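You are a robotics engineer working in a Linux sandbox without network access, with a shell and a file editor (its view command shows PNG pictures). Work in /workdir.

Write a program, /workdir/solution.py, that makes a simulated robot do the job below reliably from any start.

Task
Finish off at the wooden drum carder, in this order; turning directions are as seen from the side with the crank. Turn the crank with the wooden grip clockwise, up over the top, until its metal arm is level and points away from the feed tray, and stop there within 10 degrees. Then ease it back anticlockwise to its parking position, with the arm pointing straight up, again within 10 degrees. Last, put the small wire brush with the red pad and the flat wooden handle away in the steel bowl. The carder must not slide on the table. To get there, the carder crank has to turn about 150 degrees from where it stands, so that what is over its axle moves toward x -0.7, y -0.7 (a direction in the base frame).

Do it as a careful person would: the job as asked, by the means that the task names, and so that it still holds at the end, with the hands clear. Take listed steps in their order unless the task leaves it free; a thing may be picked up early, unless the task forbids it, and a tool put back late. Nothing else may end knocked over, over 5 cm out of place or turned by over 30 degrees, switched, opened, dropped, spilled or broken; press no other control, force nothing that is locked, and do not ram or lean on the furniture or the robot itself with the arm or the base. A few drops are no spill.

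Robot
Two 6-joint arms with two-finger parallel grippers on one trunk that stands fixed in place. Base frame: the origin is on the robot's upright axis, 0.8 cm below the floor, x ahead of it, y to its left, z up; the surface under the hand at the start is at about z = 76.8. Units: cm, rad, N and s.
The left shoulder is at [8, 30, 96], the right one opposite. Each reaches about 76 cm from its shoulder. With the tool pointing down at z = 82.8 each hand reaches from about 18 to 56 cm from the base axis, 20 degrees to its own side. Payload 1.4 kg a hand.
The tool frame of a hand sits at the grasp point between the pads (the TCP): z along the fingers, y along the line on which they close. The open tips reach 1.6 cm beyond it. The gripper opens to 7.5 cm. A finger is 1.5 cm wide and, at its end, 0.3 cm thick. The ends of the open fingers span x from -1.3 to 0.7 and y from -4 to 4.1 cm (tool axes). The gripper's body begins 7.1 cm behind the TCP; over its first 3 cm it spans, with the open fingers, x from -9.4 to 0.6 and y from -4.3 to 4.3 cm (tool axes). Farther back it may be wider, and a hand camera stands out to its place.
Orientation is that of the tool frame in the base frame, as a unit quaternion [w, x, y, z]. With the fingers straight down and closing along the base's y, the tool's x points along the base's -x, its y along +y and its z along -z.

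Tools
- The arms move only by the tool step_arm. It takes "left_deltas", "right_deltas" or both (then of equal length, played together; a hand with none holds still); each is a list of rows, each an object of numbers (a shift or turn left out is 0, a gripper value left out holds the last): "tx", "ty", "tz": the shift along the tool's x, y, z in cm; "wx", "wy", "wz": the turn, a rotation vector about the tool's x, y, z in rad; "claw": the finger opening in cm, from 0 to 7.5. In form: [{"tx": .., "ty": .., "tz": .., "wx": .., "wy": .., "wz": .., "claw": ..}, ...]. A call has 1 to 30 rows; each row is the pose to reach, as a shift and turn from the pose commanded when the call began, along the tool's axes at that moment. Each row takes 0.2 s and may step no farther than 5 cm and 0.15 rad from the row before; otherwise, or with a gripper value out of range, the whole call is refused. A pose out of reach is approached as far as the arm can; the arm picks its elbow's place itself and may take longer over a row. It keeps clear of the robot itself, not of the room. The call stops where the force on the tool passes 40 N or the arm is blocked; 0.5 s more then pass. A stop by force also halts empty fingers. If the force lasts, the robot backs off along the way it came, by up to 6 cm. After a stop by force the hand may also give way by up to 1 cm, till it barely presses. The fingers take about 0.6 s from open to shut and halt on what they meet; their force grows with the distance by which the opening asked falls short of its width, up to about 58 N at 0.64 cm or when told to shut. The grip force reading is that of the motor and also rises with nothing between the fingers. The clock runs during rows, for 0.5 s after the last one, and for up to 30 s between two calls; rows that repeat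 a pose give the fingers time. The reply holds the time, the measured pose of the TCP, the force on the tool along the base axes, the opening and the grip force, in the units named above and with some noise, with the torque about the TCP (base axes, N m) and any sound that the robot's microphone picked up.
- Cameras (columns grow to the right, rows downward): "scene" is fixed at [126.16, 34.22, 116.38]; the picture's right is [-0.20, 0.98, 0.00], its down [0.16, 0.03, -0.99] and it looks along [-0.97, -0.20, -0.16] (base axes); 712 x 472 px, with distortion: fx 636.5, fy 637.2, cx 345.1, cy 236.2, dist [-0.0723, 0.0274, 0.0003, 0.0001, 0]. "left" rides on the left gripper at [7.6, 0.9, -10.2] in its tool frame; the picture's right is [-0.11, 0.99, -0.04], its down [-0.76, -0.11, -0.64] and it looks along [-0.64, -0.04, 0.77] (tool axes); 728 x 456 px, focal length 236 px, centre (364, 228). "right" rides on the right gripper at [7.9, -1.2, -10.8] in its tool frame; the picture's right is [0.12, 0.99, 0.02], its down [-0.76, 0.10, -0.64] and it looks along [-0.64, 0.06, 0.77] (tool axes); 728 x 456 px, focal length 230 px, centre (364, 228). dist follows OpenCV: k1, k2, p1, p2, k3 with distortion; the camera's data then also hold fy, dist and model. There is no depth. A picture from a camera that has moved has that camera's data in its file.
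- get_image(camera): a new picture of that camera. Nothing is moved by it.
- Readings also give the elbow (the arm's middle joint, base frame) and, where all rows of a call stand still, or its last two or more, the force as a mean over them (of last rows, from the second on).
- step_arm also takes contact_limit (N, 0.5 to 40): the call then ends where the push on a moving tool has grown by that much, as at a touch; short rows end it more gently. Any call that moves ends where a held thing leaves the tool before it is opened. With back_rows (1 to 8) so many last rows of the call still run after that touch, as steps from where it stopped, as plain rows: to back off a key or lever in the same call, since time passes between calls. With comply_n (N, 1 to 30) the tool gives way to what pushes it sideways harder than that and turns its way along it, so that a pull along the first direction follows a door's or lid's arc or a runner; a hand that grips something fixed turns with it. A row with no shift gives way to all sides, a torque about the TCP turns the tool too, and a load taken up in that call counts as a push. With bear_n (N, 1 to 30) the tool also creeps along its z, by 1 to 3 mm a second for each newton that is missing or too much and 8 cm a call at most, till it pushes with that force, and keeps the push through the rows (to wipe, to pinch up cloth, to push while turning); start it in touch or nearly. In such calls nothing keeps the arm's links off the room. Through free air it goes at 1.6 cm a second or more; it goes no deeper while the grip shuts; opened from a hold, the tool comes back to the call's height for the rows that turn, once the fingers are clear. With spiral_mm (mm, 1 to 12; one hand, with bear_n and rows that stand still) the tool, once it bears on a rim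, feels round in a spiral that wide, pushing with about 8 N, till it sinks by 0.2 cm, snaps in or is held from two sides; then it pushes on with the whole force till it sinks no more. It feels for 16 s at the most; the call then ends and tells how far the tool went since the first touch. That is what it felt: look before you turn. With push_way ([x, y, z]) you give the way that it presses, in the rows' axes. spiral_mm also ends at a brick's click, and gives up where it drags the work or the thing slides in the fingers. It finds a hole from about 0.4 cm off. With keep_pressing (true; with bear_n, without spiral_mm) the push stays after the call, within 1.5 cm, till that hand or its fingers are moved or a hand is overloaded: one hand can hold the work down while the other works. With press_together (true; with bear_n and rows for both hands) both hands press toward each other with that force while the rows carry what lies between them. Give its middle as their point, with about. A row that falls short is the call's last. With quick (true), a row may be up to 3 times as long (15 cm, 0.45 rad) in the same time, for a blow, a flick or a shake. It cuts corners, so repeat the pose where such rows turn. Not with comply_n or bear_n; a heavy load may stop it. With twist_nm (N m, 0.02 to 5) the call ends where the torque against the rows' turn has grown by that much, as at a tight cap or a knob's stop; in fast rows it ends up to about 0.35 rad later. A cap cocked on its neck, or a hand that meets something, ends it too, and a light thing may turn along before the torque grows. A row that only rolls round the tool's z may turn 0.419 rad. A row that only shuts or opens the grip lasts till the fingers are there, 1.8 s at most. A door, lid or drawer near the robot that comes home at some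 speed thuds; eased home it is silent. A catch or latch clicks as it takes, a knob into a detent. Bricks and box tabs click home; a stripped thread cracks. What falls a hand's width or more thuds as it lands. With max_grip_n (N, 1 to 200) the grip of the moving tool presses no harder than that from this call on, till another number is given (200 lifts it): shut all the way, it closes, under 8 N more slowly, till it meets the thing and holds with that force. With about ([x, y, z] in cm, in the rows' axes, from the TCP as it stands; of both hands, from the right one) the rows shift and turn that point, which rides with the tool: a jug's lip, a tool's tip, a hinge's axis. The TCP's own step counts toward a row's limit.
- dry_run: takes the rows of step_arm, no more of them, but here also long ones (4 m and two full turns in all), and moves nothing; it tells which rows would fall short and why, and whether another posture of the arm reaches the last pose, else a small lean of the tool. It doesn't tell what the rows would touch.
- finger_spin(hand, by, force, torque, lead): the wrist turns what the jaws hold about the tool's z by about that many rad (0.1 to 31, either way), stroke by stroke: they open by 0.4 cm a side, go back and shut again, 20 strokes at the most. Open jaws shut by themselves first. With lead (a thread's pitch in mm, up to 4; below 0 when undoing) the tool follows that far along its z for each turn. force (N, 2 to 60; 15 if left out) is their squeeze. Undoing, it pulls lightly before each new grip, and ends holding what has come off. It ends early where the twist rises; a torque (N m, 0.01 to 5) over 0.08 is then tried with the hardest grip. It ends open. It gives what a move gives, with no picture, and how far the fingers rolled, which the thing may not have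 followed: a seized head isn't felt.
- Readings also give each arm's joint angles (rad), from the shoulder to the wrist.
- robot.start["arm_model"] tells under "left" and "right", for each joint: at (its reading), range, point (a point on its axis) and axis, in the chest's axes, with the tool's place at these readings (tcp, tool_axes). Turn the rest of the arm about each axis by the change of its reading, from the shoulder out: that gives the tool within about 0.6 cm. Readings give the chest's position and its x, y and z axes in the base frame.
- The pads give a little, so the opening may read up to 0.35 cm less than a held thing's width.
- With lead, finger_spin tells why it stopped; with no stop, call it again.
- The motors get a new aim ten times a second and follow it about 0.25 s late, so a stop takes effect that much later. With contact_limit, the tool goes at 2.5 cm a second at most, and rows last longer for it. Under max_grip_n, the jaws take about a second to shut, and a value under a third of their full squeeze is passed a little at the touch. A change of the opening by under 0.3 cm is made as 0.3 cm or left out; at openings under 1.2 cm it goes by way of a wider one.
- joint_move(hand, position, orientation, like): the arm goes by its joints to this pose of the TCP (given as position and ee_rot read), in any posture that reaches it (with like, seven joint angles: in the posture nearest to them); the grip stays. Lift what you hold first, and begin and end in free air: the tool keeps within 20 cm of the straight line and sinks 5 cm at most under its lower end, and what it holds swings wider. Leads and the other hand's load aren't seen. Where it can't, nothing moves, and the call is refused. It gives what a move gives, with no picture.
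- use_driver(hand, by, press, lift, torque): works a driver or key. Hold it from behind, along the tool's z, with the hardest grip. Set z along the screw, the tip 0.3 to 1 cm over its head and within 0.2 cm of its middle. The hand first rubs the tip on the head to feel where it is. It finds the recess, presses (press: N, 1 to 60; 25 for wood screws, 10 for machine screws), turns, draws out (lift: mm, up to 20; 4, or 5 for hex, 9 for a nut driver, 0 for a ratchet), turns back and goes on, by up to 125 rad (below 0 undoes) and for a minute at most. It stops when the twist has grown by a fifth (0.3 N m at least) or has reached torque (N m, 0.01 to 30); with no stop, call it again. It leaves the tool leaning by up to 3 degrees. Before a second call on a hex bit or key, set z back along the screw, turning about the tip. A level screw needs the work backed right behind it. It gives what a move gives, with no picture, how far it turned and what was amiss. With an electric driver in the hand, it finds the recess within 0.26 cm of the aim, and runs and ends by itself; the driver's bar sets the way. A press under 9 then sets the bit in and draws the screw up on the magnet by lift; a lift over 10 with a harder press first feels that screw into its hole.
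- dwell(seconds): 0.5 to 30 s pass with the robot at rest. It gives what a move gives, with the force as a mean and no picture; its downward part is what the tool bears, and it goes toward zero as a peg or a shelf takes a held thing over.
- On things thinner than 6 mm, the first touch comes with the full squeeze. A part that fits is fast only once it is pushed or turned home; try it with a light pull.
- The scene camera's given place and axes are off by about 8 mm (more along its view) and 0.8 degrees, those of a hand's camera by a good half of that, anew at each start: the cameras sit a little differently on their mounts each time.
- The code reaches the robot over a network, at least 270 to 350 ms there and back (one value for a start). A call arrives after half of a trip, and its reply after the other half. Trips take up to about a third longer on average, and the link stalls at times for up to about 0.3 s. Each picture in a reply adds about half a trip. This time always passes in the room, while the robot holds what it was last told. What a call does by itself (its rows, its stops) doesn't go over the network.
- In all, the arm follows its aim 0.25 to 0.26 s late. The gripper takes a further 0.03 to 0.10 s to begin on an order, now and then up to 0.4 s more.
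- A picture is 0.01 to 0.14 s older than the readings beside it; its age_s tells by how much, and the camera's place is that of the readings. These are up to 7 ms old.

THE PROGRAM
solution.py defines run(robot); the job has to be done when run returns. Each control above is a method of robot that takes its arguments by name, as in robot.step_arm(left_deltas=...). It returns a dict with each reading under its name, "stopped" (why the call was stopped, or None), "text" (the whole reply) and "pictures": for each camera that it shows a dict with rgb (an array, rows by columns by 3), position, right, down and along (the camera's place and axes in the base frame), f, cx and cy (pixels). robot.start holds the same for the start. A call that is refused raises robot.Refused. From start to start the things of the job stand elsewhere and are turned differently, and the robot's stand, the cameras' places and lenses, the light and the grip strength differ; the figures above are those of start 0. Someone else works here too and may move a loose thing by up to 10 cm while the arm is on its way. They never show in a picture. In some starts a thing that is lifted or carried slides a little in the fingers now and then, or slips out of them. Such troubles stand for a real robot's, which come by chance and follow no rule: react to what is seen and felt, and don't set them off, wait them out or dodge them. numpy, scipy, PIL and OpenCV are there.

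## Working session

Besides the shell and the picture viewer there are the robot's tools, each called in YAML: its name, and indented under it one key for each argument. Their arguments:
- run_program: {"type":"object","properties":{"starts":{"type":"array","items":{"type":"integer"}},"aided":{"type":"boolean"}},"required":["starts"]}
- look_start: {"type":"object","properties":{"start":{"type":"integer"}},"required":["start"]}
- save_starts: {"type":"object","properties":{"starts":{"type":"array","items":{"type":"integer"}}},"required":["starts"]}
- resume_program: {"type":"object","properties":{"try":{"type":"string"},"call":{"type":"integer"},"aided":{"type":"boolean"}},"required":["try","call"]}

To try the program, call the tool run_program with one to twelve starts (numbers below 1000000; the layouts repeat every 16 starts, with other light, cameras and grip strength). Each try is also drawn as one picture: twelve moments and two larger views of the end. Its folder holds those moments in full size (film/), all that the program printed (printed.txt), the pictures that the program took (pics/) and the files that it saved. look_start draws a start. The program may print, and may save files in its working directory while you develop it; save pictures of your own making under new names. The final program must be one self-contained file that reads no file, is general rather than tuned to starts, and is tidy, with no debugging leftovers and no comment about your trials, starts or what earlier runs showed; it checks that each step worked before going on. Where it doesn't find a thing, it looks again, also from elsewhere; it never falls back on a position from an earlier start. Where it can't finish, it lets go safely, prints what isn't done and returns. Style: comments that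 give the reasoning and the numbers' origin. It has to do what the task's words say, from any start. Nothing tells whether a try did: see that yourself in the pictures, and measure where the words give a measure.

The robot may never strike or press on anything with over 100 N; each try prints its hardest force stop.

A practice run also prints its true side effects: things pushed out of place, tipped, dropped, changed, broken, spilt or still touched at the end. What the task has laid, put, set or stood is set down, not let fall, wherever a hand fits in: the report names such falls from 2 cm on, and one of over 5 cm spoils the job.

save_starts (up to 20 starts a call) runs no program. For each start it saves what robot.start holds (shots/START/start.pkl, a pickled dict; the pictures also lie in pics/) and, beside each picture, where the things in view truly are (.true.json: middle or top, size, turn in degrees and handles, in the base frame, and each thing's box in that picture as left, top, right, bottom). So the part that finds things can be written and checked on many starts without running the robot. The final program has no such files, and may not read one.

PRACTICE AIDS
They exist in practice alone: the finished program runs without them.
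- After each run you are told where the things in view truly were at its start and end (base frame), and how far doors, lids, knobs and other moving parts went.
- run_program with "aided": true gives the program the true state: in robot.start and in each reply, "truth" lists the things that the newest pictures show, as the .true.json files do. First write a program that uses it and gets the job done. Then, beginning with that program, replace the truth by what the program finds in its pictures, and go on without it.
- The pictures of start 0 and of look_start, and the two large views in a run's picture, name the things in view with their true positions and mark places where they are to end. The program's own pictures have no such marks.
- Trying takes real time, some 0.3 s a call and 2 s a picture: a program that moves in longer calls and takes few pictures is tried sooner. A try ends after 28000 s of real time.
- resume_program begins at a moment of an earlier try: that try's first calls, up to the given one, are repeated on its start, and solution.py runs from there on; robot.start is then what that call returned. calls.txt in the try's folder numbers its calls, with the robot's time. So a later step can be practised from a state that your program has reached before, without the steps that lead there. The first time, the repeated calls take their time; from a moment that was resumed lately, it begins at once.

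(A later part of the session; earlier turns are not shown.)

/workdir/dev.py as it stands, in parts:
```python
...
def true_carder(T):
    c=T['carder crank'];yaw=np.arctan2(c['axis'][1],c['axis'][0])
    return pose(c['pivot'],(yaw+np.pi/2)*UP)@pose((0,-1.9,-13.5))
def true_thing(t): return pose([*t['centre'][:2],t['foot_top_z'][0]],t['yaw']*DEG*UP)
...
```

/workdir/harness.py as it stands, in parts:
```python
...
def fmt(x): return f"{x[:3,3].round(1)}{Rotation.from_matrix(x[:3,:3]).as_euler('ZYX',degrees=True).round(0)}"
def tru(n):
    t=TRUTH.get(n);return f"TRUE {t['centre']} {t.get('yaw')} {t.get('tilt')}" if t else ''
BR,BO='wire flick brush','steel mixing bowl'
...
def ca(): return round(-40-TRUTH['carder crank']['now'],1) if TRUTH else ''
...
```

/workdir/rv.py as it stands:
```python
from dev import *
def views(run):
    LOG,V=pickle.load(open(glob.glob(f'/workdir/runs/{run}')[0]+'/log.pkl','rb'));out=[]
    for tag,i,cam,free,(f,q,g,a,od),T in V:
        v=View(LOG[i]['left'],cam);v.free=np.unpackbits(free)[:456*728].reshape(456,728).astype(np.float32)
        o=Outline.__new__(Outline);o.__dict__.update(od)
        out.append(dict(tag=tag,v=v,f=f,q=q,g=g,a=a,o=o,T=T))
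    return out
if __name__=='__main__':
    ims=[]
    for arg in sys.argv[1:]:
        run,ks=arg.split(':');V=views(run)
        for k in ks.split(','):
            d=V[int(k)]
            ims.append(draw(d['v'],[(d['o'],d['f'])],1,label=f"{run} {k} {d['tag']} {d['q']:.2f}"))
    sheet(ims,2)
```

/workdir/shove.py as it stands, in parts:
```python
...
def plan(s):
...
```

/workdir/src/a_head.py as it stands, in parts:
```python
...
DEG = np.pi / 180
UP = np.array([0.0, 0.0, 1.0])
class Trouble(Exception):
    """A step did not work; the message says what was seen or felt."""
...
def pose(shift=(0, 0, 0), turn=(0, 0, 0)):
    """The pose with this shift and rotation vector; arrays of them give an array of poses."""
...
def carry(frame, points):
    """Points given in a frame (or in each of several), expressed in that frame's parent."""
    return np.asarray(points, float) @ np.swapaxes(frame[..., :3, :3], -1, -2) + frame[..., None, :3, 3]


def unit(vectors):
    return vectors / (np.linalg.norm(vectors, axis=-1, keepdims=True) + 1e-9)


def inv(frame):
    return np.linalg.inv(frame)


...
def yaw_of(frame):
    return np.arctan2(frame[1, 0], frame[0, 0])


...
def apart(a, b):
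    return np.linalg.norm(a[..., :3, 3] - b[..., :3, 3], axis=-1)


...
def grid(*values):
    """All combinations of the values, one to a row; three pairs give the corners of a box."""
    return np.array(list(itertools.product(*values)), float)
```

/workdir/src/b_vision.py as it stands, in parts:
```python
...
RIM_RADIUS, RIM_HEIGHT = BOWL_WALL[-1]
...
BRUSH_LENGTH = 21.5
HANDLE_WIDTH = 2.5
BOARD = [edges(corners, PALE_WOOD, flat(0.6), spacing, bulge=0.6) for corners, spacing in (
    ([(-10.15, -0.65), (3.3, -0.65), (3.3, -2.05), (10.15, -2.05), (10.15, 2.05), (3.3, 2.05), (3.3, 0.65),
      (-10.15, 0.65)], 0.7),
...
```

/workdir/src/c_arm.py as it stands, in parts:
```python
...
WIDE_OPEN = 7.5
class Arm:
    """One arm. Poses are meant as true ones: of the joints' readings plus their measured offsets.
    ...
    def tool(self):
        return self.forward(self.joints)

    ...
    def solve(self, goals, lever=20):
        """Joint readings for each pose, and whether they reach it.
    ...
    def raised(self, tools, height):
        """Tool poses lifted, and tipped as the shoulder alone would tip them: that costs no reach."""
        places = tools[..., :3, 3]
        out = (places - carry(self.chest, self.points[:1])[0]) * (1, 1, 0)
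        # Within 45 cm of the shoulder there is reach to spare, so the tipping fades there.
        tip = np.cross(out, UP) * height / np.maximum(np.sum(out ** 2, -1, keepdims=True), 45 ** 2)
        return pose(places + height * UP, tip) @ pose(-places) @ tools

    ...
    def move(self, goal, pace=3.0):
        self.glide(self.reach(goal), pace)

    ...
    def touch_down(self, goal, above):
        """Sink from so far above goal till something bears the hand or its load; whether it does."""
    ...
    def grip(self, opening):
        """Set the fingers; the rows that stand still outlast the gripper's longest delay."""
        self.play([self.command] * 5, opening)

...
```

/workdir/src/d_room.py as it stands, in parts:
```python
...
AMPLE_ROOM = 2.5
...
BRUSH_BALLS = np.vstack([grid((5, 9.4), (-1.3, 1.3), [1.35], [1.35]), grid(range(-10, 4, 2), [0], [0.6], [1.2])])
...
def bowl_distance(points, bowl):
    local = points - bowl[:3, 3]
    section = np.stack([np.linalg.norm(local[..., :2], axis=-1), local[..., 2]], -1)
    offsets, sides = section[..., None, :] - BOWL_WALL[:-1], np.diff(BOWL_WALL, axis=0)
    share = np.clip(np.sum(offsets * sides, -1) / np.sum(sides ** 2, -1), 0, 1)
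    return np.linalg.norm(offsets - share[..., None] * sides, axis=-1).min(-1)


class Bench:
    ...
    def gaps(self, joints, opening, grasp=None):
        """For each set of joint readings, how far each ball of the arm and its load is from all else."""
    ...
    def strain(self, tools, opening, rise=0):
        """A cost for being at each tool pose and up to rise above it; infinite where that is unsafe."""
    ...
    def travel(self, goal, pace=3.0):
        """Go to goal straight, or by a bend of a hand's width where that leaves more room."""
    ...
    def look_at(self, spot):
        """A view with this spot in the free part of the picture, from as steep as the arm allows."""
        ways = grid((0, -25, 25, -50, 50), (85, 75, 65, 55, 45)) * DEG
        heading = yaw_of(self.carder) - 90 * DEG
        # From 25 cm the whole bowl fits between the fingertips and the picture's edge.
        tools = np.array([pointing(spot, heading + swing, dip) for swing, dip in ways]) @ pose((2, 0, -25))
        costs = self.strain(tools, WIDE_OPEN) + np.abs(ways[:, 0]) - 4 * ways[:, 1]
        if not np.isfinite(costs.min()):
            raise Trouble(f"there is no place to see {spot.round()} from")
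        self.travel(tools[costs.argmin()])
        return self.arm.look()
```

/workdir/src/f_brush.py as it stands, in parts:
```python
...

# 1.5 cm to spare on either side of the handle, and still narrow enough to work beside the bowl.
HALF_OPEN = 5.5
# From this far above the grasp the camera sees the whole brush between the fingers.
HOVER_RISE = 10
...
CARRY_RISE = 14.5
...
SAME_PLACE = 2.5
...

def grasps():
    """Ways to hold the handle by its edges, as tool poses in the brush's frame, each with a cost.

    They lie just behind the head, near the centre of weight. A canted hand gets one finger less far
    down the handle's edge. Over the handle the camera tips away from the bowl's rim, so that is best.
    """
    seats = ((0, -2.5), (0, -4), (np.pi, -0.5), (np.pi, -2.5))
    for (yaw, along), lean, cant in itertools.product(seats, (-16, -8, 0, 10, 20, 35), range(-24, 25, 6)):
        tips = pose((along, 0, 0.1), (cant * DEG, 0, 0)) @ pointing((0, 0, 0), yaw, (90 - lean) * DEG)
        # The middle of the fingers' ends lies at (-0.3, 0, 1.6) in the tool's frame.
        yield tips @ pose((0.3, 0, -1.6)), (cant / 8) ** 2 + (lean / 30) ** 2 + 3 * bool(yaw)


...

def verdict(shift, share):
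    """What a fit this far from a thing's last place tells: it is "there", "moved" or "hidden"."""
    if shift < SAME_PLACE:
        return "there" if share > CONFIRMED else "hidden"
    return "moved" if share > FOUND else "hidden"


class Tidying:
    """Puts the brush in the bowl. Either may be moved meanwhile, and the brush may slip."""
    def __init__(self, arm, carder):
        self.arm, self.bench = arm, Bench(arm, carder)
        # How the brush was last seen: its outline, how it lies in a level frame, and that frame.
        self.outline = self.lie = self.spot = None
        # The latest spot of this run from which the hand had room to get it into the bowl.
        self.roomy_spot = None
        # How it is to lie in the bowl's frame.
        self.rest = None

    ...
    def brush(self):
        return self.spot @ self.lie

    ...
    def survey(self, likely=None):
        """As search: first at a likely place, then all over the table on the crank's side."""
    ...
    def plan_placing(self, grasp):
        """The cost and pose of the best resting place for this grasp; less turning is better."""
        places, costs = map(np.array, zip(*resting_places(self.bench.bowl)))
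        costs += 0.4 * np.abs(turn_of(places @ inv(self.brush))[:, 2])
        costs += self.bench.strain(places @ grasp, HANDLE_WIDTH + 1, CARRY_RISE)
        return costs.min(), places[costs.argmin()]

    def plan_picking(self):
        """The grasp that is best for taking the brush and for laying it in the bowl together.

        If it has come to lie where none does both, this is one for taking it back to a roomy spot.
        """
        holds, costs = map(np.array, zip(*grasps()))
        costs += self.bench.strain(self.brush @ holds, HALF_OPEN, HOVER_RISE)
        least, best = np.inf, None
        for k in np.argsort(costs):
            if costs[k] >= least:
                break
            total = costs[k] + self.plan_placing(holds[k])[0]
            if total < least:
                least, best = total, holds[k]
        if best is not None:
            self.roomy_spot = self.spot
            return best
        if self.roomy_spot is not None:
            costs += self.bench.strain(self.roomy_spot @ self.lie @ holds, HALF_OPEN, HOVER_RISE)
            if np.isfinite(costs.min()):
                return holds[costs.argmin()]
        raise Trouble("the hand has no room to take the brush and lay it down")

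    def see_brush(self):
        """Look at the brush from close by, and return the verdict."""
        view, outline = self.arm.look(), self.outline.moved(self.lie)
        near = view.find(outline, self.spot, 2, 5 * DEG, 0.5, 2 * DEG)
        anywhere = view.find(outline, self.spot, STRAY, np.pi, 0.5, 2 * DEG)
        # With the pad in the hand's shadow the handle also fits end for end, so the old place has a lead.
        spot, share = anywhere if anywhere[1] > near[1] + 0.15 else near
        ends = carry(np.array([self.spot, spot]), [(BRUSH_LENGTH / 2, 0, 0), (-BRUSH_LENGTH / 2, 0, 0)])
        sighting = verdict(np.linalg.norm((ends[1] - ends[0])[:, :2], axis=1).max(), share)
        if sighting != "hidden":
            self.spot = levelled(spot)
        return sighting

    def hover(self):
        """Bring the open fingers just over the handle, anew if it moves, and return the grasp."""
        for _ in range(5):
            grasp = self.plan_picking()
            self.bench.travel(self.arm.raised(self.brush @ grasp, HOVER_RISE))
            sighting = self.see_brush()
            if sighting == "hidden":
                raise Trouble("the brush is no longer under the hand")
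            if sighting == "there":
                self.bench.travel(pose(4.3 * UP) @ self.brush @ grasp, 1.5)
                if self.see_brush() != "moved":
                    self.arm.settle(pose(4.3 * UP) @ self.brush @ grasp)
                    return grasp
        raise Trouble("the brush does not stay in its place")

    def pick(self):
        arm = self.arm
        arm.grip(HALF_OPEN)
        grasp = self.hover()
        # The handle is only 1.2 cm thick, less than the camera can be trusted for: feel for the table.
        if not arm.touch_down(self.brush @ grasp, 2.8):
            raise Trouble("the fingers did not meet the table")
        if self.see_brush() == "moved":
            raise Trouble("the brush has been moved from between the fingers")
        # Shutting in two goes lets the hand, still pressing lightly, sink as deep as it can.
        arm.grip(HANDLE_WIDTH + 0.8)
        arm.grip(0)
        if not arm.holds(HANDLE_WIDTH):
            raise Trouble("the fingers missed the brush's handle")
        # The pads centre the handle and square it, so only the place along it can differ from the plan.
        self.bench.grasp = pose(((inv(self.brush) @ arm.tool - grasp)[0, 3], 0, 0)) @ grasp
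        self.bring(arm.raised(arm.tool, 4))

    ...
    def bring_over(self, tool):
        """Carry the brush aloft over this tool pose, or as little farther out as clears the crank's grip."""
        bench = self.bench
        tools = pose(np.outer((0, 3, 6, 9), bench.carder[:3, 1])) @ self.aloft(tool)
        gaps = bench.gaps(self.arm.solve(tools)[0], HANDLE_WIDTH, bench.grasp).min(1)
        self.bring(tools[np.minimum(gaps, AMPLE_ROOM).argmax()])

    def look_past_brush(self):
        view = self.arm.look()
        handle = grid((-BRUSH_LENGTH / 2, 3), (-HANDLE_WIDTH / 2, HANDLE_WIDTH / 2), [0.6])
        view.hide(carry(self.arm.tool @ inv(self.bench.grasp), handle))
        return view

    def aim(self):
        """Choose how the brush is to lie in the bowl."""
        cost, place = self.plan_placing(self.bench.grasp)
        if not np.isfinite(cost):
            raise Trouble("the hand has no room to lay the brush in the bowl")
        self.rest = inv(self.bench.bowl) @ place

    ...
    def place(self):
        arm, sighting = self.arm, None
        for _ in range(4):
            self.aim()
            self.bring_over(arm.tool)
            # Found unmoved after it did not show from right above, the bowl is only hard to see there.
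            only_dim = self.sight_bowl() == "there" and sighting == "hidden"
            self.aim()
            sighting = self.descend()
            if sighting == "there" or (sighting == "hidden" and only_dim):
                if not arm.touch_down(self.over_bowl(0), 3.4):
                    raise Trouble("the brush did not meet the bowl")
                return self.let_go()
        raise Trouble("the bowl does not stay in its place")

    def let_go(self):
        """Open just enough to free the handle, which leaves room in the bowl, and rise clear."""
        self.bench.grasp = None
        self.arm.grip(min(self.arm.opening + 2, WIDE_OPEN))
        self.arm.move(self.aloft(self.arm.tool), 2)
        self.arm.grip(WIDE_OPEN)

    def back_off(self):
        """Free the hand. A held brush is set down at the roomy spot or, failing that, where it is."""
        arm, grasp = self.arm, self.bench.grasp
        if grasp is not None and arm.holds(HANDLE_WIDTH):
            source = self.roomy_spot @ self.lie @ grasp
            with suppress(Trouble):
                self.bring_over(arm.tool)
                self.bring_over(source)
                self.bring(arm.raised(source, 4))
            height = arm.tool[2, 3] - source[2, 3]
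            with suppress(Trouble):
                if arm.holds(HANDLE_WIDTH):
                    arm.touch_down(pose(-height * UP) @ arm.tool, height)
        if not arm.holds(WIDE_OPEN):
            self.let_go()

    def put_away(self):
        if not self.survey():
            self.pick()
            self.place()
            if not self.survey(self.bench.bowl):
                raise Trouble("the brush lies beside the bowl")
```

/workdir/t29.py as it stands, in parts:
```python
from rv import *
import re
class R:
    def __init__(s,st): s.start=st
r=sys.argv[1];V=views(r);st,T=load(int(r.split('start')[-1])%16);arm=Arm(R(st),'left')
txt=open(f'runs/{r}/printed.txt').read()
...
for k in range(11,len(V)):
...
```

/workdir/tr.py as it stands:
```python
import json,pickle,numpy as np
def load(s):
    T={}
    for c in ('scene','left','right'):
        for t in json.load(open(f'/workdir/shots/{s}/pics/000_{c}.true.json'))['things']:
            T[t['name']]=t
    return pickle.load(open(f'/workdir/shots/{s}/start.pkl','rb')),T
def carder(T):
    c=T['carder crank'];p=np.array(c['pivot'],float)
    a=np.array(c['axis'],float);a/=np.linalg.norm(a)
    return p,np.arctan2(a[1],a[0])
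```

```bash
cd /workdir && export OMP_NUM_THREADS=1 && for s in 96 64; do echo == $s; grep -v '^$' runs/023_start$s/printed.txt | awk '/SHOVED/{f=1} f' | grep -v "bowl search\|search s3 \|s12.5" | cut -c1-170 | head -60; python3 t29.py 023_start$s; done
```

```text
== 96
SHOVED 6.2 TRUE [51.7, 5.0, 78.1] -155.0 0 TRUE [58.2, 26.3, 81.5] -148.0 0 -5.8
Backing off: test.
c96 #28 brush search s24 q=0.87 vis=1.00 [49.1  4.7 78.5][-155.   -0.    1.] TRUE [51.7, 5.0, 78.1] -155.0 0
c97 grip 5.5 -> 5.51 TRUE [51.7, 5.0, 78.1] -155.0 0
Backing off: the hand has no room to take the brush and lay it down.
c98 grip 7.5 -> 7.49 TRUE [51.7, 5.0, 78.1] -155.0 0
c100 grip 7.5 -> 7.49 TRUE [51.7, 5.0, 78.1] -155.0 0
c102 #32 brush search s24 q=0.88 vis=1.00 [49.1  4.5 78.6][-156.   -0.    1.] TRUE [51.7, 5.0, 78.1] -155.0 0
c103 grip 5.5 -> 5.51 TRUE [51.7, 5.0, 78.1] -155.0 0
Backing off: the hand has no room to take the brush and lay it down.
c104 grip 7.5 -> 7.49 TRUE [51.7, 5.0, 78.1] -155.0 0
c106 grip 7.5 -> 7.49 TRUE [51.7, 5.0, 78.1] -155.0 0
c108 #36 brush search s24 q=0.90 vis=1.00 [49.1  4.6 78.5][-155.   -0.    1.] TRUE [51.7, 5.0, 78.1] -155.0 0
c109 grip 5.5 -> 5.51 TRUE [51.7, 5.0, 78.1] -155.0 0
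Backing off: the hand has no room to take the brush and lay it down.
c110 grip 7.5 -> 7.49 TRUE [51.7, 5.0, 78.1] -155.0 0
c112 grip 7.5 -> 7.49 TRUE [51.7, 5.0, 78.1] -155.0 0
c114 #40 brush search s24 q=0.86 vis=1.00 [49.1  4.5 78.5][-156.   -0.    1.] TRUE [51.7, 5.0, 78.1] -155.0 0
c115 grip 5.5 -> 5.51 TRUE [51.7, 5.0, 78.1] -155.0 0
Backing off: the hand has no room to take the brush and lay it down.
c116 grip 7.5 -> 7.49 TRUE [51.7, 5.0, 78.1] -155.0 0
c118 grip 7.5 -> 7.49 TRUE [51.7, 5.0, 78.1] -155.0 0
c120 #44 brush search s24 q=0.90 vis=1.00 [49.1  4.5 78.5][-156.   -0.    1.] TRUE [51.7, 5.0, 78.1] -155.0 0
c121 grip 5.5 -> 5.51 TRUE [51.7, 5.0, 78.1] -155.0 0
Backing off: the hand has no room to take the brush and lay it down.
c122 grip 7.5 -> 7.49 TRUE [51.7, 5.0, 78.1] -155.0 0
c124 grip 7.5 -> 7.49 TRUE [51.7, 5.0, 78.1] -155.0 0
c126 #48 brush search s24 q=0.89 vis=1.00 [49.1  4.6 78.5][-156.   -0.    1.] TRUE [51.7, 5.0, 78.1] -155.0 0
c127 grip 5.5 -> 5.51 TRUE [51.7, 5.0, 78.1] -155.0 0
Backing off: the hand has no room to take the brush and lay it down.
c128 grip 7.5 -> 7.49 TRUE [51.7, 5.0, 78.1] -155.0 0
c130 grip 7.5 -> 7.49 TRUE [51.7, 5.0, 78.1] -155.0 0
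c132 #52 brush search s24 q=0.89 vis=1.00 [49.1  4.5 78.6][-156.   -0.    1.] TRUE [51.7, 5.0, 78.1] -155.0 0
c133 grip 5.5 -> 5.51 TRUE [51.7, 5.0, 78.1] -155.0 0
Backing off: the hand has no room to take the brush and lay it down.
c134 grip 7.5 -> 7.49 TRUE [51.7, 5.0, 78.1] -155.0 0
c136 grip 7.5 -> 7.49 TRUE [51.7, 5.0, 78.1] -155.0 0
c138 #56 brush search s24 q=0.90 vis=1.00 [49.2  4.5 78.6][-156.   -0.    1.] TRUE [51.7, 5.0, 78.1] -155.0 0
c139 grip 5.5 -> 5.51 TRUE [51.7, 5.0, 78.1] -155.0 0
Backing off: the hand has no room to take the brush and lay it down.
c140 grip 7.5 -> 7.49 TRUE [51.7, 5.0, 78.1] -155.0 0
c142 grip 7.5 -> 7.49 TRUE [51.7, 5.0, 78.1] -155.0 0
c144 #60 brush search s24 q=0.91 vis=1.00 [49.   4.6 78.5][-156.    0.    1.] TRUE [51.7, 5.0, 78.1] -155.0 0
c145 grip 5.5 -> 5.51 TRUE [51.7, 5.0, 78.1] -155.0 0
Backing off: the hand has no room to take the brush and lay it down.
c146 grip 7.5 -> 7.49 TRUE [51.7, 5.0, 78.1] -155.0 0
c148 grip 7.5 -> 7.49 TRUE [51.7, 5.0, 78.1] -155.0 0
c150 #64 brush search s24 q=0.86 vis=1.00 [49.1  4.4 78.5][-156.   -0.    1.] TRUE [51.7, 5.0, 78.1] -155.0 0
c151 grip 5.5 -> 5.51 TRUE [51.7, 5.0, 78.1] -155.0 0
Backing off: the hand has no room to take the brush and lay it down.
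c152 grip 7.5 -> 7.49 TRUE [51.7, 5.0, 78.1] -155.0 0
c154 grip 7.5 -> 7.49 TRUE [51.7, 5.0, 78.1] -155.0 0
c156 #68 brush search s24 q=0.89 vis=1.00 [49.   4.5 78.5][-156.   -0.    1.] TRUE [51.7, 5.0, 78.1] -155.0 0
c157 grip 5.5 -> 5.51 TRUE [51.7, 5.0, 78.1] -155.0 0
Backing off: the hand has no room to take the brush and lay it down.
c158 grip 7.5 -> 7.49 TRUE [51.7, 5.0, 78.1] -155.0 0
c160 grip 7.5 -> 7.49 TRUE [51.7, 5.0, 78.1] -155.0 0
Not done: putting the brush in the bowl; seeing that the crank is still parked (the hand has no room to take the brush and lay it down).
END [323.1, 160] TRUE [51.7, 5.0, 78.1] -155.0 0 TRUE [58.2, 26.3, 81.5] -148.0 0
81 96 bowl search -64.7 -113.3 -42.5
   [ 1.89  1.78  1.41  1.6   3.7   3.51  2.35  2.22  2.2   2.15  2.1   1.73  0.17 -0.29  9.    9.  ] [ 1  1  1  1 10  1  1  1  1  1  1  1  2  2  0  0]
== 64
SHOVED 4.5 TRUE [54.4, 4.1, 78.1] -143.0 0 TRUE [58.2, 26.3, 81.5] -148.0 0 9.3
Backing off: test.
c98 #24 brush search s24 q=0.86 vis=1.00 [52.8  4.  78.6][-144.   -0.    1.] TRUE [54.4, 4.1, 78.1] -143.0 0
c99 grip 5.5 -> 5.5 TRUE [54.4, 4.1, 78.1] -143.0 0
c99 plan_picking [-2.8 -0.7  1.6][180.   0. 156.]
c101 #25 brush see_brush s2 q=0.84 vis=0.54 [52.2  3.4 78.3][-143.   -0.   -0.] TRUE [54.4, 4.1, 78.1] -143.0 0
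c103 #27 brush see_brush s2 q=0.75 vis=0.91 [52.   3.4 78.1][-143.   -0.    0.] TRUE [54.4, 4.1, 78.1] -143.0 0
c112 touch_down True [ 0.17 -0.21  1.28] TRUE [54.4, 4.1, 78.1] -143.0 0 TRUE [58.2, 26.3, 81.5] -148.0 0
c113 #29 brush see_brush s2 q=0.81 vis=0.83 [52.   3.4 78. ][-143.   -0.    1.] TRUE [54.4, 4.1, 78.1] -143.0 0
c114 grip 3.3 -> 3.3 TRUE [54.5, 4.0, 78.1] -144.0 0
c115 STOPPED stopped in row 2 (left hand): the held thing left the tool; the commanded pose is now the measured one TRUE [55.8, 2.7, 78.1] -150.0 0
Backing off: the left arm was stopped (stopped in row 2 (left hand): the held thing left the tool; the commanded pose is now the measured one).
c116 grip 2.0 -> 2.0 TRUE [55.8, 2.7, 78.1] -150.0 0
c118 grip 7.5 -> 7.46 TRUE [55.8, 2.7, 78.1] -150.0 0
c120 #34 brush search s24 q=0.89 vis=1.00 [54.   2.7 78.6][-151.    0.    1.] TRUE [55.8, 2.7, 78.1] -150.0 0
c121 grip 5.5 -> 5.47 TRUE [55.8, 2.7, 78.1] -150.0 0
Backing off: the hand has no room to take the brush and lay it down.
c122 grip 7.47 -> 7.46 TRUE [55.8, 2.7, 78.1] -150.0 0
c124 grip 7.5 -> 7.46 TRUE [55.8, 2.7, 78.1] -150.0 0
c126 #38 brush search s24 q=0.89 vis=1.00 [54.   2.7 78.7][-151.    0.    1.] TRUE [55.8, 2.7, 78.1] -150.0 0
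c127 grip 5.5 -> 5.47 TRUE [55.8, 2.7, 78.1] -150.0 0
Backing off: the hand has no room to take the brush and lay it down.
c128 grip 7.47 -> 7.46 TRUE [55.8, 2.7, 78.1] -150.0 0
c130 grip 7.5 -> 7.46 TRUE [55.8, 2.7, 78.1] -150.0 0
c132 #42 brush search s24 q=0.87 vis=1.00 [53.8  2.8 78.7][-151.   -0.    1.] TRUE [55.8, 2.7, 78.1] -150.0 0
c133 grip 5.5 -> 5.47 TRUE [55.8, 2.7, 78.1] -150.0 0
Backing off: the hand has no room to take the brush and lay it down.
c134 grip 7.47 -> 7.46 TRUE [55.8, 2.7, 78.1] -150.0 0
c136 grip 7.5 -> 7.46 TRUE [55.8, 2.7, 78.1] -150.0 0
c138 #46 brush search s24 q=0.87 vis=1.00 [54.   2.7 78.7][-151.   -0.    1.] TRUE [55.8, 2.7, 78.1] -150.0 0
c139 grip 5.5 -> 5.47 TRUE [55.8, 2.7, 78.1] -150.0 0
Backing off: the hand has no room to take the brush and lay it down.
c140 grip 7.47 -> 7.46 TRUE [55.8, 2.7, 78.1] -150.0 0
c142 grip 7.5 -> 7.46 TRUE [55.8, 2.7, 78.1] -150.0 0
c144 #50 brush search s24 q=0.88 vis=1.00 [54.   2.7 78.7][-151.    0.    1.] TRUE [55.8, 2.7, 78.1] -150.0 0
c145 grip 5.5 -> 5.47 TRUE [55.8, 2.7, 78.1] -150.0 0
Backing off: the hand has no room to take the brush and lay it down.
c146 grip 7.47 -> 7.46 TRUE [55.8, 2.7, 78.1] -150.0 0
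c148 grip 7.5 -> 7.46 TRUE [55.8, 2.7, 78.1] -150.0 0
c150 #54 brush search s24 q=0.85 vis=1.00 [54.   2.8 78.8][-151.    0.    1.] TRUE [55.8, 2.7, 78.1] -150.0 0
c151 grip 5.5 -> 5.47 TRUE [55.8, 2.7, 78.1] -150.0 0
Backing off: the hand has no room to take the brush and lay it down.
c152 grip 7.47 -> 7.46 TRUE [55.8, 2.7, 78.1] -150.0 0
c154 grip 7.5 -> 7.46 TRUE [55.8, 2.7, 78.1] -150.0 0
c156 #58 brush search s24 q=0.88 vis=1.00 [54.   2.6 78.6][-151.   -0.    1.] TRUE [55.8, 2.7, 78.1] -150.0 0
c157 grip 5.5 -> 5.47 TRUE [55.8, 2.7, 78.1] -150.0 0
Backing off: the hand has no room to take the brush and lay it down.
c158 grip 7.47 -> 7.46 TRUE [55.8, 2.7, 78.1] -150.0 0
c160 grip 7.5 -> 7.46 TRUE [55.8, 2.7, 78.1] -150.0 0
c162 #62 brush search s24 q=0.88 vis=1.00 [54.1  2.7 78.7][-151.   -0.    1.] TRUE [55.8, 2.7, 78.1] -150.0 0
c163 grip 5.5 -> 5.47 TRUE [55.8, 2.7, 78.1] -150.0 0
Backing off: the hand has no room to take the brush and lay it down.
c164 grip 7.47 -> 7.46 TRUE [55.8, 2.7, 78.1] -150.0 0
c166 grip 7.5 -> 7.46 TRUE [55.8, 2.7, 78.1] -150.0 0
c168 #66 brush search s24 q=0.89 vis=1.00 [54.1  2.6 78.7][-151.    0.    1.] TRUE [55.8, 2.7, 78.1] -150.0 0
c169 grip 5.5 -> 5.47 TRUE [55.8, 2.7, 78.1] -150.0 0
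Backing off: the hand has no room to take the brush and lay it down.
c170 grip 7.47 -> 7.46 TRUE [55.8, 2.7, 78.1] -150.0 0
c172 grip 7.5 -> 7.46 TRUE [55.8, 2.7, 78.1] -150.0 0
c174 #70 brush search s24 q=0.87 vis=1.00 [54.   2.6 78.7][-151.    0.    1.] TRUE [55.8, 2.7, 78.1] -150.0 0
79 98 bowl search -63.9 -343.0 -49.4
   [1.71 1.68 1.64 1.63 4.58 5.2  2.02 1.98 2.09 2.21 2.26 2.06 1.92 1.88 1.76 1.78 0.41 0.23 1.41 9.  ] [ 8  8  8  8  8  8 23 23 23 23 23  8  8  8  8  1  2  2  2  0]
113 120 bowl search -343.0 -377.1 -49.9
   [0.89 0.94 0.98 0.7  0.7  1.18 1.61 9.  ] [23 23 23 23 23  2  2  0]
```

```bash
cd /workdir && export OMP_NUM_THREADS=1 && cat t22.py; echo ------; cat t24.py; echo -----; for f in runs/*/printed.txt; do grep -H "MOVED" $f | head -3; done | python3 -c "
import sys,re,numpy as np
for l in sys.stdin:
    v=re.findall(r'\[(.*?)\]',l)
    if len(v)<2: continue
    a,b=(np.array(eval(x)) for x in v[-2:])
    if np.linalg.norm(a-b)>2 and abs(a[2]-b[2])<.3: print(l.strip()[:110],round(np.linalg.norm(a-b),1))
"
```

```text
from dev import *
from multiprocessing import Pool
class R:
    def __init__(s,st): s.start=st
def job(s):
    st,T=load(s);arm=Arm(R(st),'left');rng=np.random.default_rng(s);out=[]
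    for k in range(16):
        arm.offsets=rng.normal(size=6)*np.array([0,.3,.3,3,1.5,2])*DEG
        W=pose(rng.uniform(-3,3,3)*(1,1,.5));td=Tidying(arm,W@true_carder(T))
        d=unit(rng.normal(size=3)*(1,1,0))*rng.uniform(5,10)*(k%2)
        td.bench.bowl=W@pose(true_thing(T['steel mixing bowl'])[:3,3]);td.spot=W@pose(d)@true_thing(T['wire flick brush'])@pose(turn=UP*rng.normal()*.4*(k%2));td.lie=np.eye(4)
        B=carry(td.spot,BRUSH_BALLS[:,:3]);gb=(bowl_distance(B,td.bench.bowl)-BRUSH_BALLS[:,3]).min()
        if gb<0: out.append('-');continue
        try:
            g=td.plan_picking();c,p=td.plan_placing(g)
            out.append(f"{td.bench.strain((td.brush@g)[None],HALF_OPEN,10)[0]:.0f}/{c:.0f}")
        except Trouble: out.append(f'NONE{td.spot[:2,3].round()}{yaw_of(td.spot)/DEG:.0f} gb{gb:.0f}')
    return out
with Pool(2) as p:
    for s,o in enumerate(p.map(job,range(16))): print(s,' '.join(o))
------
from dev import *
from multiprocessing import Pool
class R:
    def __init__(s,st): s.start=st
def cases(s,n=40):
    st,T=load(s);arm=Arm(R(st),'left');rng=np.random.default_rng(s)
    for k in range(n):
        arm.offsets=rng.normal(size=6)*np.array([0,.3,.3,3,1.5,2])*DEG
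        W=pose(rng.uniform(-2.5,2.5,3)*(1,1,.5));td=Tidying(arm,W@true_carder(T));slip=k%2
        d=unit(rng.normal(size=3)*(1,1,0))*rng.uniform(5,10)
        if slip: d=d*(k%4==1)+(rng.normal(size=3)*3+(3,0,0))*(1,1,0)
        td.bench.bowl=W@pose(true_thing(T['steel mixing bowl'])[:3,3]);td.spot=W@pose(d)@true_thing(T['wire flick brush'])@pose(turn=UP*(rng.normal()*.45+.25)*slip);td.lie=np.eye(4);td.roomy_spot=W@true_thing(T['wire flick brush'])
        B=carry(td.spot,BRUSH_BALLS[:,:3]);gb=(bowl_distance(B,td.bench.bowl)-BRUSH_BALLS[:,3]).min()
        if gb>0: yield slip,td,gb
def job(s):
    out=[];n=[0,0]
    for slip,td,gb in cases(s):
        n[slip]+=1
        try: td.plan_picking();out+=["rM" if not slip else "rS"]*(td.roomy_spot is not td.spot)
        except Trouble:
            H,c=map(np.array,zip(*grasps()));k=td.bench.strain(td.brush@H,HALF_OPEN,10);l=inv(td.bench.carder)@td.spot
            out.append(f'{"S" if slip else "M"}{l[:2,3].round()}{yaw_of(l)/DEG:.0f} gb{gb:.0f} n{np.isfinite(k).sum()}')
    return n,out
if __name__=='__main__':
  with Pool(2) as p:
    for s,(n,o) in enumerate(p.map(job,range(16))): print(s,n,' | '.join(o))
-----
runs/007_start11/printed.txt:c65 MOVED steel mixing bowl [53.6, 27.5, 79.9] [54.7, 29.2, 79.9] 2.0
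runs/007_start11/printed.txt:c66 MOVED steel mixing bowl [54.7, 29.2, 79.9] [56.0, 33.7, 80.0] 4.7
runs/007_start12/printed.txt:c47 MOVED wire flick brush [37.4, -1.8, 77.3] [32.8, 1.8, 77.3] 5.8
runs/008_start15/printed.txt:c47 MOVED wire flick brush [42.3, 3.6, 77.4] [37.6, -2.6, 77.4] 7.8
runs/009_start26/printed.txt:c52 MOVED wire flick brush [35.8, -4.8, 77.2] [33.9, -0.4, 77.2] 4.8
runs/010_start34/printed.txt:c54 MOVED wire flick brush [43.0, 1.4, 77.3] [37.8, -0.8, 77.3] 5.6
runs/011_start50/printed.txt:c68 MOVED wire flick brush [43.0, 1.4, 77.3] [49.0, -0.5, 77.3] 6.3
runs/013_start33/printed.txt:c67 MOVED wire flick brush [34.2, -4.7, 77.5] [34.1, 0.3, 77.5] 5.0
runs/014_start65/printed.txt:c64 MOVED wire flick brush [34.2, -4.7, 77.5] [39.9, -11.5, 77.5] 8.9
runs/014_start66/printed.txt:c64 MOVED wire flick brush [43.0, 1.4, 77.3] [38.8, 5.6, 77.3] 5.9
runs/014_start67/printed.txt:c64 MOVED wire flick brush [33.7, -2.2, 77.8] [33.7, 3.4, 77.8] 5.6
runs/014_start72/printed.txt:c62 MOVED wire flick brush [34.4, -14.0, 77.1] [29.3, -16.2, 77.1] 5.6
runs/014_start74/printed.txt:c62 MOVED wire flick brush [35.8, -4.8, 77.2] [29.8, -4.4, 77.2] 6.0
runs/014_start75/printed.txt:c66 MOVED wire flick brush [39.8, 9.1, 76.6] [44.5, 11.9, 76.6] 5.5
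runs/015_start79/printed.txt:c65 MOVED wire flick brush [42.3, 3.6, 77.4] [35.3, -1.6, 77.4] 8.7
runs/020_start87/printed.txt:c74 MOVED steel mixing bowl [60.5, 13.7, 80.4] [62.9, 15.0, 80.4] 2.7
runs/020_start96/printed.txt:c65 MOVED wire flick brush [42.2, 8.6, 78.1] [38.6, 4.1, 78.1] 5.8
runs/021_start82/printed.txt:c65 MOVED wire flick brush [43.0, 1.4, 77.3] [44.6, 10.5, 77.3] 9.2
runs/021_start86/printed.txt:c65 MOVED wire flick brush [39.7, 0.9, 77.1] [38.1, -4.6, 77.2] 5.7
runs/021_start87/printed.txt:c95 MOVED wire flick brush [41.5, 0.3, 77.0] [42.8, 8.9, 77.0] 8.7
runs/021_start96/printed.txt:c67 MOVED wire flick brush [42.2, 8.6, 78.1] [36.7, 5.7, 78.1] 6.2
runs/022_start82/printed.txt:c93 MOVED wire flick brush [50.4, -1.7, 77.3] [45.3, 4.0, 77.3] 7.6
runs/023_start96/printed.txt:c67 MOVED wire flick brush [42.2, 8.6, 78.1] [33.2, 7.5, 78.1] 9.1
```

```bash
cd /workdir && cp -r src src_023 && python3 - <<'E'
def sub(p,*pairs):
    s=open(p).read()
    for a,b in zip(pairs[::2],pairs[1::2]):
        if isinstance(a,tuple):
            i=s.index(a[0]);j=s.index(a[1],i) if a[1] else len(s);s=s[:i]+b+s[j:]
        else:
            assert s.count(a)==1,(a,s.count(a));s=s.replace(a,b)
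    open(p,'w').write(s)
sub('src/b_vision.py','HANDLE_WIDTH = 2.5\n','HANDLE_WIDTH = 2.5\nHEAD_WIDTH = 5.3\n')
sub('src/f_brush.py',
('# 1.5 cm to spare on either side of the handle','# From this far above'),
'''# Where the fingers take the brush by its edges, by its width there: the hand's yaw and the place
# along the brush. All are within 6 cm of the neck, where its centre of weight lies.
SEATS = {HANDLE_WIDTH: ((0, -2.5), (0, -4), (np.pi, -0.5), (np.pi, -2.5)),
         HEAD_WIDTH: ((0, 5.5), (0, 8), (np.pi, 8))}
# At the handle 1.5 cm to spare on either side is still narrow enough to work beside the bowl.
OPENING_FOR = {HANDLE_WIDTH: HANDLE_WIDTH + 3, HEAD_WIDTH: WIDE_OPEN}
''',
('def grasps():','        tips = pose'),
'''def grasps(width):
    """Ways to hold the part of this width, as tool poses in the brush's frame, each with a cost.

    A canted hand gets one finger less far down the board's edge. Over the handle the camera tips
    away from the bowl's rim, so that is best.
    """
    for (yaw, along), lean, cant in itertools.product(SEATS[width], (-16, -8, 0, 10, 20, 35), range(-24, 25, 6)):
''',
('        # The latest spot of this run','        # How it is to lie'),
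'''        # The spot of this run from which it was easiest to get into the bowl, and the cost of that.
        self.roomy_spot, self.roomy_cost = None, np.inf
        # The width at which it is taken, and whether that is only to draw it back to that spot.
        self.width, self.drawing_out = HANDLE_WIDTH, False
''',
('    def plan_picking(self):','    def see_brush(self):'),
'''    def rate_grasps(self, spot, width):
        holds, costs = map(np.array, zip(*grasps(width)))
        return holds, costs + self.bench.strain(spot @ self.lie @ holds, OPENING_FOR[width], HOVER_RISE)

    def plan_picking(self):
        """The grasp that is best for taking the brush and for laying it in the bowl together.

        If it has come to lie in a tight place, this is one for drawing it out of there first.
        """
        holds, costs = self.rate_grasps(self.spot, HANDLE_WIDTH)
        least, best = np.inf, None
        for k in np.argsort(costs):
            if costs[k] >= least:
                break
            total = costs[k] + self.plan_placing(holds[k])[0]
            if total < least:
                least, best = total, holds[k]
        self.width, self.drawing_out = HANDLE_WIDTH, False
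        if least < self.roomy_cost:
            self.roomy_spot, self.roomy_cost = self.spot, least
        elif self.roomy_spot is not None and brush_shift(self.spot, self.roomy_spot) > SAME_PLACE:
            for width in SEATS:
                holds, here = self.rate_grasps(self.spot, width)
                # Taking it twice costs as much as a cant of 14 degrees, about where grasps begin to miss.
                costs = np.maximum(here, self.rate_grasps(self.roomy_spot, width)[1]) + 3 + self.roomy_cost
                if costs.min() < least:
                    least, best, self.width, self.drawing_out = costs.min(), holds[costs.argmin()], width, True
        if best is None:
            raise Trouble("the hand has no room to take the brush and lay it down")
        return best

''',
('        ends = carry(np.array([self.spot, spot])','        if sighting != "hidden":\n            self.spot'),
'        sighting = verdict(brush_shift(spot, self.spot), share)\n',
'def verdict(shift, share):',
'''def brush_shift(a, b):
    """How far over the table the brush's ends go, at most, from one pose to the other."""
    ends = carry(np.array([a, b]), [(BRUSH_LENGTH / 2, 0, 0), (-BRUSH_LENGTH / 2, 0, 0)])
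    return np.linalg.norm((ends[1] - ends[0])[:, :2], axis=1).max()


def verdict(shift, share):''',
'''just over the handle, anew''','just over the brush, anew',
'''            grasp = self.plan_picking()
''','''            grasp = self.plan_picking()
            self.arm.grip(OPENING_FOR[self.width])
''',
'''        arm.grip(HALF_OPEN)
''','',
'# The handle is only 1.2','# The board is only 1.2',
('        arm.grip(HANDLE_WIDTH + 0.8)','    def look_past_brush'),
'''        arm.grip(self.width + 0.8)
        arm.grip(0)
        if not arm.holds(self.width):
            raise Trouble("the fingers missed the brush")
        # The pads centre the brush and square it, so only the place along it can differ from the plan.
        self.bench.grasp = pose(((inv(self.brush) @ arm.tool - grasp)[0, 3], 0, 0)) @ grasp

    def bring(self, goal):
        """Carry the brush to this tool pose, gently, as only the fingertips hold it."""
        self.bench.travel(goal, 1.2)
        if not self.arm.holds(self.width):
            raise Trouble("the brush slipped from the fingers")

    def bring_near(self, goal):
        """As bring, but up to 6 cm aside where the bowl's flare or the crank's grip is in the way."""
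        tools = pose(grid((0, -3, 3, -6, 6), (0, -3, 3, -6, 6), [0])) @ goal
        joints, reached = self.arm.solve(tools)
        lack = np.maximum(AMPLE_ROOM - self.bench.gaps(joints, self.width, self.bench.grasp).min(1), 0)
        self.bring(tools[np.argmin(np.where(reached, lack ** 2 + apart(tools, goal) / 3, np.inf))])

    def aloft(self, tool):
        """This tool pose, raised to the height at which the brush is carried."""
        return self.arm.raised(tool, self.bench.bowl[2, 3] + RIM_HEIGHT + CARRY_RISE - tool[2, 3])

''',
'''        arm, sighting = self.arm, None
''','''        arm, sighting = self.arm, None
        self.bring_near(arm.raised(arm.tool, 4))
''',
'''            self.aim()
            self.bring_over(arm.tool)''','''            self.aim()
            self.bring_near(self.aloft(arm.tool))''',
('    def let_go(self):',None),
'''    def let_go(self):
        """Open just enough to free the brush, and rise by the way that was found clear for coming down."""
        arm = self.arm
        self.bench.grasp = None
        arm.grip(min(arm.opening + 2, WIDE_OPEN))
        x, y, height = (arm.tool - self.bench.bowl)[:3, 3]
        if np.hypot(x, y) < RIM_RADIUS:
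            arm.move(self.aloft(arm.tool), 2)
        elif height < HOVER_RISE:
            arm.move(arm.raised(arm.tool, HOVER_RISE - height), 2)

    def set_down(self, by_air):
        """Lay the held brush at the roomy spot or, failing that, as far as it gets, and let go."""
        arm = self.arm
        goal = self.roomy_spot @ self.lie @ self.bench.grasp
        with suppress(Trouble):
            if by_air:
                self.bring_near(self.aloft(arm.tool))
                self.bring_near(self.aloft(goal))
            self.bring(arm.raised(goal, 3))
        height = arm.tool[2, 3] - goal[2, 3]
        with suppress(Trouble):
            if arm.holds(self.width):
                arm.touch_down(pose(-height * UP) @ arm.tool, height)
        self.let_go()

    def back_off(self):
        if self.bench.grasp is not None and self.arm.holds(self.width):
            self.set_down(by_air=True)
        elif self.spot is not None:
            self.let_go()

    def put_away(self):
        likely = None
        for _ in range(5):
            if self.survey(likely):
                return
            self.pick()
            if self.drawing_out:
                self.set_down(by_air=False)
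            else:
                self.place()
                likely = self.bench.bowl
        raise Trouble("the brush still lies beside the bowl")


''')
sub('src/d_room.py','''        self.travel(tools[costs.argmin()])
''','''        self.travel(tools[costs.argmin()])
        self.arm.grip(WIDE_OPEN)
''')
E
cat dev.py | head -20; awk 'length>120' src/*.py; grep -n HALF_OPEN src/*.py; tail -c 200 src/f_brush.py | od -c | tail -3
```

```text
import glob,pickle,time,json,sys
from tr import load
exec(''.join(open(f).read() for f in sorted(glob.glob('/workdir/src/*.py'))))
np.set_printoptions(suppress=True,precision=2,linewidth=200)
def true_carder(T):
    c=T['carder crank'];yaw=np.arctan2(c['axis'][1],c['axis'][0])
    return pose(c['pivot'],(yaw+np.pi/2)*UP)@pose((0,-1.9,-13.5))
def true_thing(t): return pose([*t['centre'][:2],t['foot_top_z'][0]],t['yaw']*DEG*UP)
def mkview(r,l,side='left'):
    p=r['pictures'][side];v=View(p,camera_pose(p));v.rgb=p['rgb']
    tool=pose(l[side+'_position'],Rotation.from_quat(l[side+'_ee_rot'],scalar_first=True).as_rotvec())
    for b in gripper_bodies(l[side+'_grip_width']): v.hide(carry(tool,b),10)
    return v
def draw(v,items,k=2,crop=None,label=''):
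    im=cv2.resize((np.clip(np.exp(v.log)-15,0,255)*(.6+.4*v.free[...,None])+(1-v.free[...,None])*[0,0,50]).astype(np.uint8)[...,::-1],None,fx=k,fy=k,interpolation=cv2.INTER_CUBIC)
    P=[]
    for (o,f),col in zip(items,[(0,255,0),(255,255,0),(255,0,255),(255,0,0)]):
        px=(v.project(carry(f,o.points))+.5)*k;P.append(px)
        for x,y in np.clip(px,-9999,9999): cv2.circle(im,(int(x),int(y)),1,col,-1)
    if crop:
0000260   i   e   s       b   e   s   i   d   e       t   h   e       b
0000300   o   w   l   "   )  \n  \n  \n
0000310
```

```bash
cd /workdir && export OMP_NUM_THREADS=1 && python3 - <<'E'
p='src/f_brush.py';s=open(p).read()
s=s.replace('''[0, 3], 0, 0)) @ grasp
''','''[0, 3], 0, 0)) @ grasp
        # The hand sags by a centimetre, so this just takes the fingertips off the table.
        arm.move(arm.raised(arm.tool, 1.5), 1.2)
''')
open(p,'w').write(s)
E
cat > t30.py <<'E'
from dev import *
from multiprocessing import Pool
class R:
    def __init__(s,st): s.start=st
def job(s):
    st,T=load(s);arm=Arm(R(st),'left');rng=np.random.default_rng(s);out=[];n=0
    for j in range(3):
        arm.offsets=rng.normal(size=6)*np.array([0,.3,.3,3,1.5,2])*DEG
        W=pose(rng.uniform(-2.5,2.5,3)*(1,1,.5));td=Tidying(arm,W@true_carder(T))
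        td.bench.bowl=W@pose(true_thing(T['steel mixing bowl'])[:3,3]);home=td.spot=W@true_thing(T['wire flick brush']);td.lie=np.eye(4)
        t=time.time();td.plan_picking();rc=td.roomy_cost;out.append(f'\n   home {rc:.1f} ({time.time()-t:.1f}s):')
        for k in range(12):
            slip=k%2
            d=unit(rng.normal(size=3)*(1,1,0)+(.7,0,0))*rng.uniform(5,10)
            if slip: d=d*(k%4==1)+(rng.normal(size=3)*3+(3,0,0))*(1,1,0)
            td.spot=pose(d)@home@pose(turn=UP*(rng.normal()*.45+.25)*slip);td.roomy_spot,td.roomy_cost=home,rc
            B=carry(td.spot,BRUSH_BALLS[:,:3])
            if (bowl_distance(B,td.bench.bowl)-BRUSH_BALLS[:,3]).min()<0: continue
            try:
                g=td.plan_picking();cant=np.arcsin(g[2,1])/DEG
                out.append('MS'[slip]+(('H' if td.width>3 else 'h') if td.drawing_out else '')+f'{abs(cant):.0f}')
            except Trouble:
                l=inv(td.bench.carder)@td.spot;out.append('MS'[slip]+f'NONE{l[:2,3].round()}{yaw_of(l)/DEG:.0f}')
    return out
if __name__=='__main__':
  with Pool(2) as p:
    for s,o in enumerate(p.map(job,range(16))): print(s,' '.join(o))
E
time python3 t30.py
```

```text
0 
   home 4.2 (1.3s): M0 S0 MH0 S0 MH0 S0 MH0 S0 M0 SH0 MH0 S0 
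   home 4.3 (1.7s): M0 SH0 M0 S0 M0 S6 MH0 S0 MH0 S6 M6 S0 
   home 4.2 (1.4s): M0 SNONE[-0. 12.]-138 M0 S0 MH0 MH0 S0 M0 SNONE[ 1. 16.]-115 M0 S6
1 
   home 1.4 (0.4s): M6 S6 S0 M0 S0 S6 M6 S0 
   home 1.2 (0.4s): S18 M6 S0 M0 S12 M0 S0 M0 S0 M6 S0 
   home 1.4 (0.4s): S0 S0 M0 S12 MH6 S6 M6 S0
2 
   home 2.8 (0.8s): M6 S12 S6 S18 M0 S0 M12 S6 M12 S6 
   home 2.5 (0.8s): M6 SNONE[ 6. 22.]-98 M0 S6 M6 S12 M6 S0 M6 M0 S6 
   home 2.0 (0.7s): M6 S0 M6 S6 M0 M6 S6 MH0 S6
3 
   home 1.4 (0.4s): M6 S0 M0 S0 S12 M0 S0 M0 S0 M0 S12 
   home 1.4 (0.3s): M0 S0 M0 SH0 M0 M0 SH6 M0 S0 
   home 1.4 (0.3s): M0 M0 S0 M6 S6 M0 S0 M0 M0 S0
4 
   home 2.0 (0.7s): M6 S0 M6 S12 S6 M6 S12 SH12 M0 S18 
   home 1.3 (0.5s): M0 M0 S0 M0 M0 S0 M0 S12 M6 S0 
   home 1.3 (0.5s): M0 S12 M0 S12 M0 S24 M6 S6 M0 S0 M6 S0
5 
   home 1.2 (0.3s): M6 S12 M18 S0 M12 SH0 M18 S0 M6 S6 MH12 S6 
   home 1.2 (0.4s): M0 M0 S0 M6 S6 M0 S0 M0 S0 S6 
   home 1.2 (0.4s): M6 S6 M6 S0 M0 S6 S6 M0 S0 M12 S6
6 
   home 1.5 (0.4s): M6 S0 M6 SH0 M12 S6 M0 S0 M0 S0 
   home 1.3 (0.4s): M0 SH0 M0 S0 S6 M0 S0 M0 S0 M0 
   home 1.3 (0.4s): M0 M0 S0 S6 M0 S0 M0 S0 S0
7 
   home 2.3 (0.8s): M6 S6 M0 S0 M0 S12 M6 S6 M0 S6 
   home 2.5 (0.8s): M0 S0 M6 S0 M0 S18 S0 M0 S6 
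   home 3.1 (1.1s): M6 S18 S6 M0 S6 M0 S0 M0 M0 S6
8 
   home 3.2 (0.4s): M6 S6 M6 S6 S24 M0 M0 SNONE[-4. 11.]-111 S6 
   home 2.3 (0.4s): M12 S6 M6 S18 M0 M18 S0 M6 S18 M12 S12 
   home 3.6 (0.4s): M18 S6 Mh18 S24 M0 S6 M12 M24 S6
9 
   home 1.2 (0.4s): M0 M0 S0 M0 S0 M0 S0 M6 S0 M0 S0 
   home 1.2 (0.4s): M0 SH18 M6 S0 M6 SH12 M0 S0 M0 SH18 M6 S0 
   home 1.2 (0.4s): M0 S6 S0 M0 S0 M0 S0 SH0 M6 S0
10 
   home 1.2 (0.4s): M6 S0 M0 S0 M12 S0 M6 S0 M0 S18 M0 S0 
   home 1.2 (0.3s): S18 M12 S6 M0 S6 M0 S0 M0 S12 M6 S0 
   home 1.2 (0.4s): M0 S6 S0 M12 S0 M12 S12 M6 S0
11 
   home 1.3 (0.4s): M0 M0 S0 S0 M0 S0 M0 S0 S0 
   home 1.3 (0.5s): M0 S0 M0 S6 M0 S0 S0 M0 SH0 S0 
   home 1.3 (0.4s): S0 M0 S0 M0 SH0 M0 S0 S0 M0
12 
   home 1.9 (0.7s): M0 S6 M12 S0 M0 SH0 M6 S0 S6 M0 S0 
   home 1.9 (0.8s): M6 S0 S0 M0 S0 M0 S0 M0 S12 M0 S6 
   home 1.2 (0.6s): M0 M0 S0 M0 S12 M0 S0 M0 S12 M6 S0
13 
   home 1.3 (0.4s): M0 S12 M0 S6 M0 S0 M0 S0 M0 SH18 M0 SH0 
   home 1.3 (0.4s): M0 Sh0 M0 S0 M0 M0 S0 S0 S0 
   home 1.3 (0.4s): S12 M0 SH6 M0 SH12 S0 S0 M0 S6
14 
   home 2.0 (0.7s): M0 S6 M0 S0 M6 SH6 S0 M0 S18 M0 S0 
   home 1.5 (0.6s): M0 M0 SH6 SH12 M6 S0 M0 S0 SH0 
   home 1.4 (0.5s): M0 S0 M12 S0 M6 S0 M0 S6 M0 S0 S0
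15 
   home 1.7 (0.5s): M0 S0 M0 S0 M0 S0 M0 S0 S0 
   home 1.4 (0.5s): M0 SH0 S0 M6 SH12 M0 S0 SH0 S0 
   home 1.4 (0.4s): S0 M0 S6 M0 S0 M0 M6 S0
real	3m31.718s
user	6m47.494s
sys	0m0.495s
```

```bash
cd /workdir && cat > shove.py <<'E'

# dev only: set the brush down at a tight spot once, to test taking it from there
ONCE=[];TARGET=[];_plan=Tidying.plan_picking;_sd=Tidying.set_down;HOME=[]
import io,contextlib
def plan(s):
    if ONCE:
        g=_plan(s);print('PLAN',s.width,s.drawing_out,round(s.roomy_cost,1));return g
    b=s.bench;at=s.spot
    if not HOME: _plan(s);HOME.extend((s.roomy_spot,s.roomy_cost))
    def way(t):
        o=[]
        for w in SEATS:
            H,c=s.rate_grasps(at,w);c=c+s.rate_grasps(t,w)[1];o.append((c.min(),w,H[c.argmin()]))
        return min(o,key=lambda x:x[0])
    if not TARGET:
        rng=np.random.default_rng(int(abs(s.arm.offsets[3])*1e6));best=(-1,at)
        for i in range(20):
            d=unit(rng.normal(size=3)*(.5,.8,0)+(1,0,0))*rng.uniform(7,12);s.spot=pose(d)@at@pose(turn=UP*rng.normal()*.3);s.roomy_spot,s.roomy_cost=HOME
            B=carry(s.spot,BRUSH_BALLS[:,:3])
            if np.linalg.norm(carry(inv(b.bowl),B)[:,:2],axis=1).min()<9: continue
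            with suppress(Trouble),contextlib.redirect_stdout(io.StringIO()):
                g=_plan(s);k=s.drawing_out*20+abs(g[2,1])*10+rng.uniform()*3
                if k>best[0] and np.isfinite(way(s.spot)[0]): best=k,s.spot
        TARGET.extend(best);s.spot=at
    _,s.width,g=way(TARGET[1]);s.drawing_out=True;s.roomy_spot=TARGET[1];print('SHOVING',s.width,fmt(g))
    return g
def sd(s,by_air):
    _sd(s,by_air)
    if not ONCE:
        ONCE.append(1);s.roomy_spot,s.roomy_cost=HOME;print('SHOVED',round(TARGET[0],1),tru(BR),tru(BO),ca())
Tidying.set_down=sd;Tidying.plan_picking=plan
E
cat src/*.py harness.py shove.py > solution.py
cat > q.sh <<'E'
for d in runs/$1_start*; do echo "== $d"; grep -E "SHOV|PLAN|plan_picking|Backing|STOPPED|MOVED steel|Not done|END|grip 0 |strayed|Trace|Error" $d/printed.txt | sed 's/, /,/g;s/  */ /g' | cut -c1-150 | tail -n +2 | head -40; python3 t29.py $(basename $d); done
E
```

```text
(no output)
```

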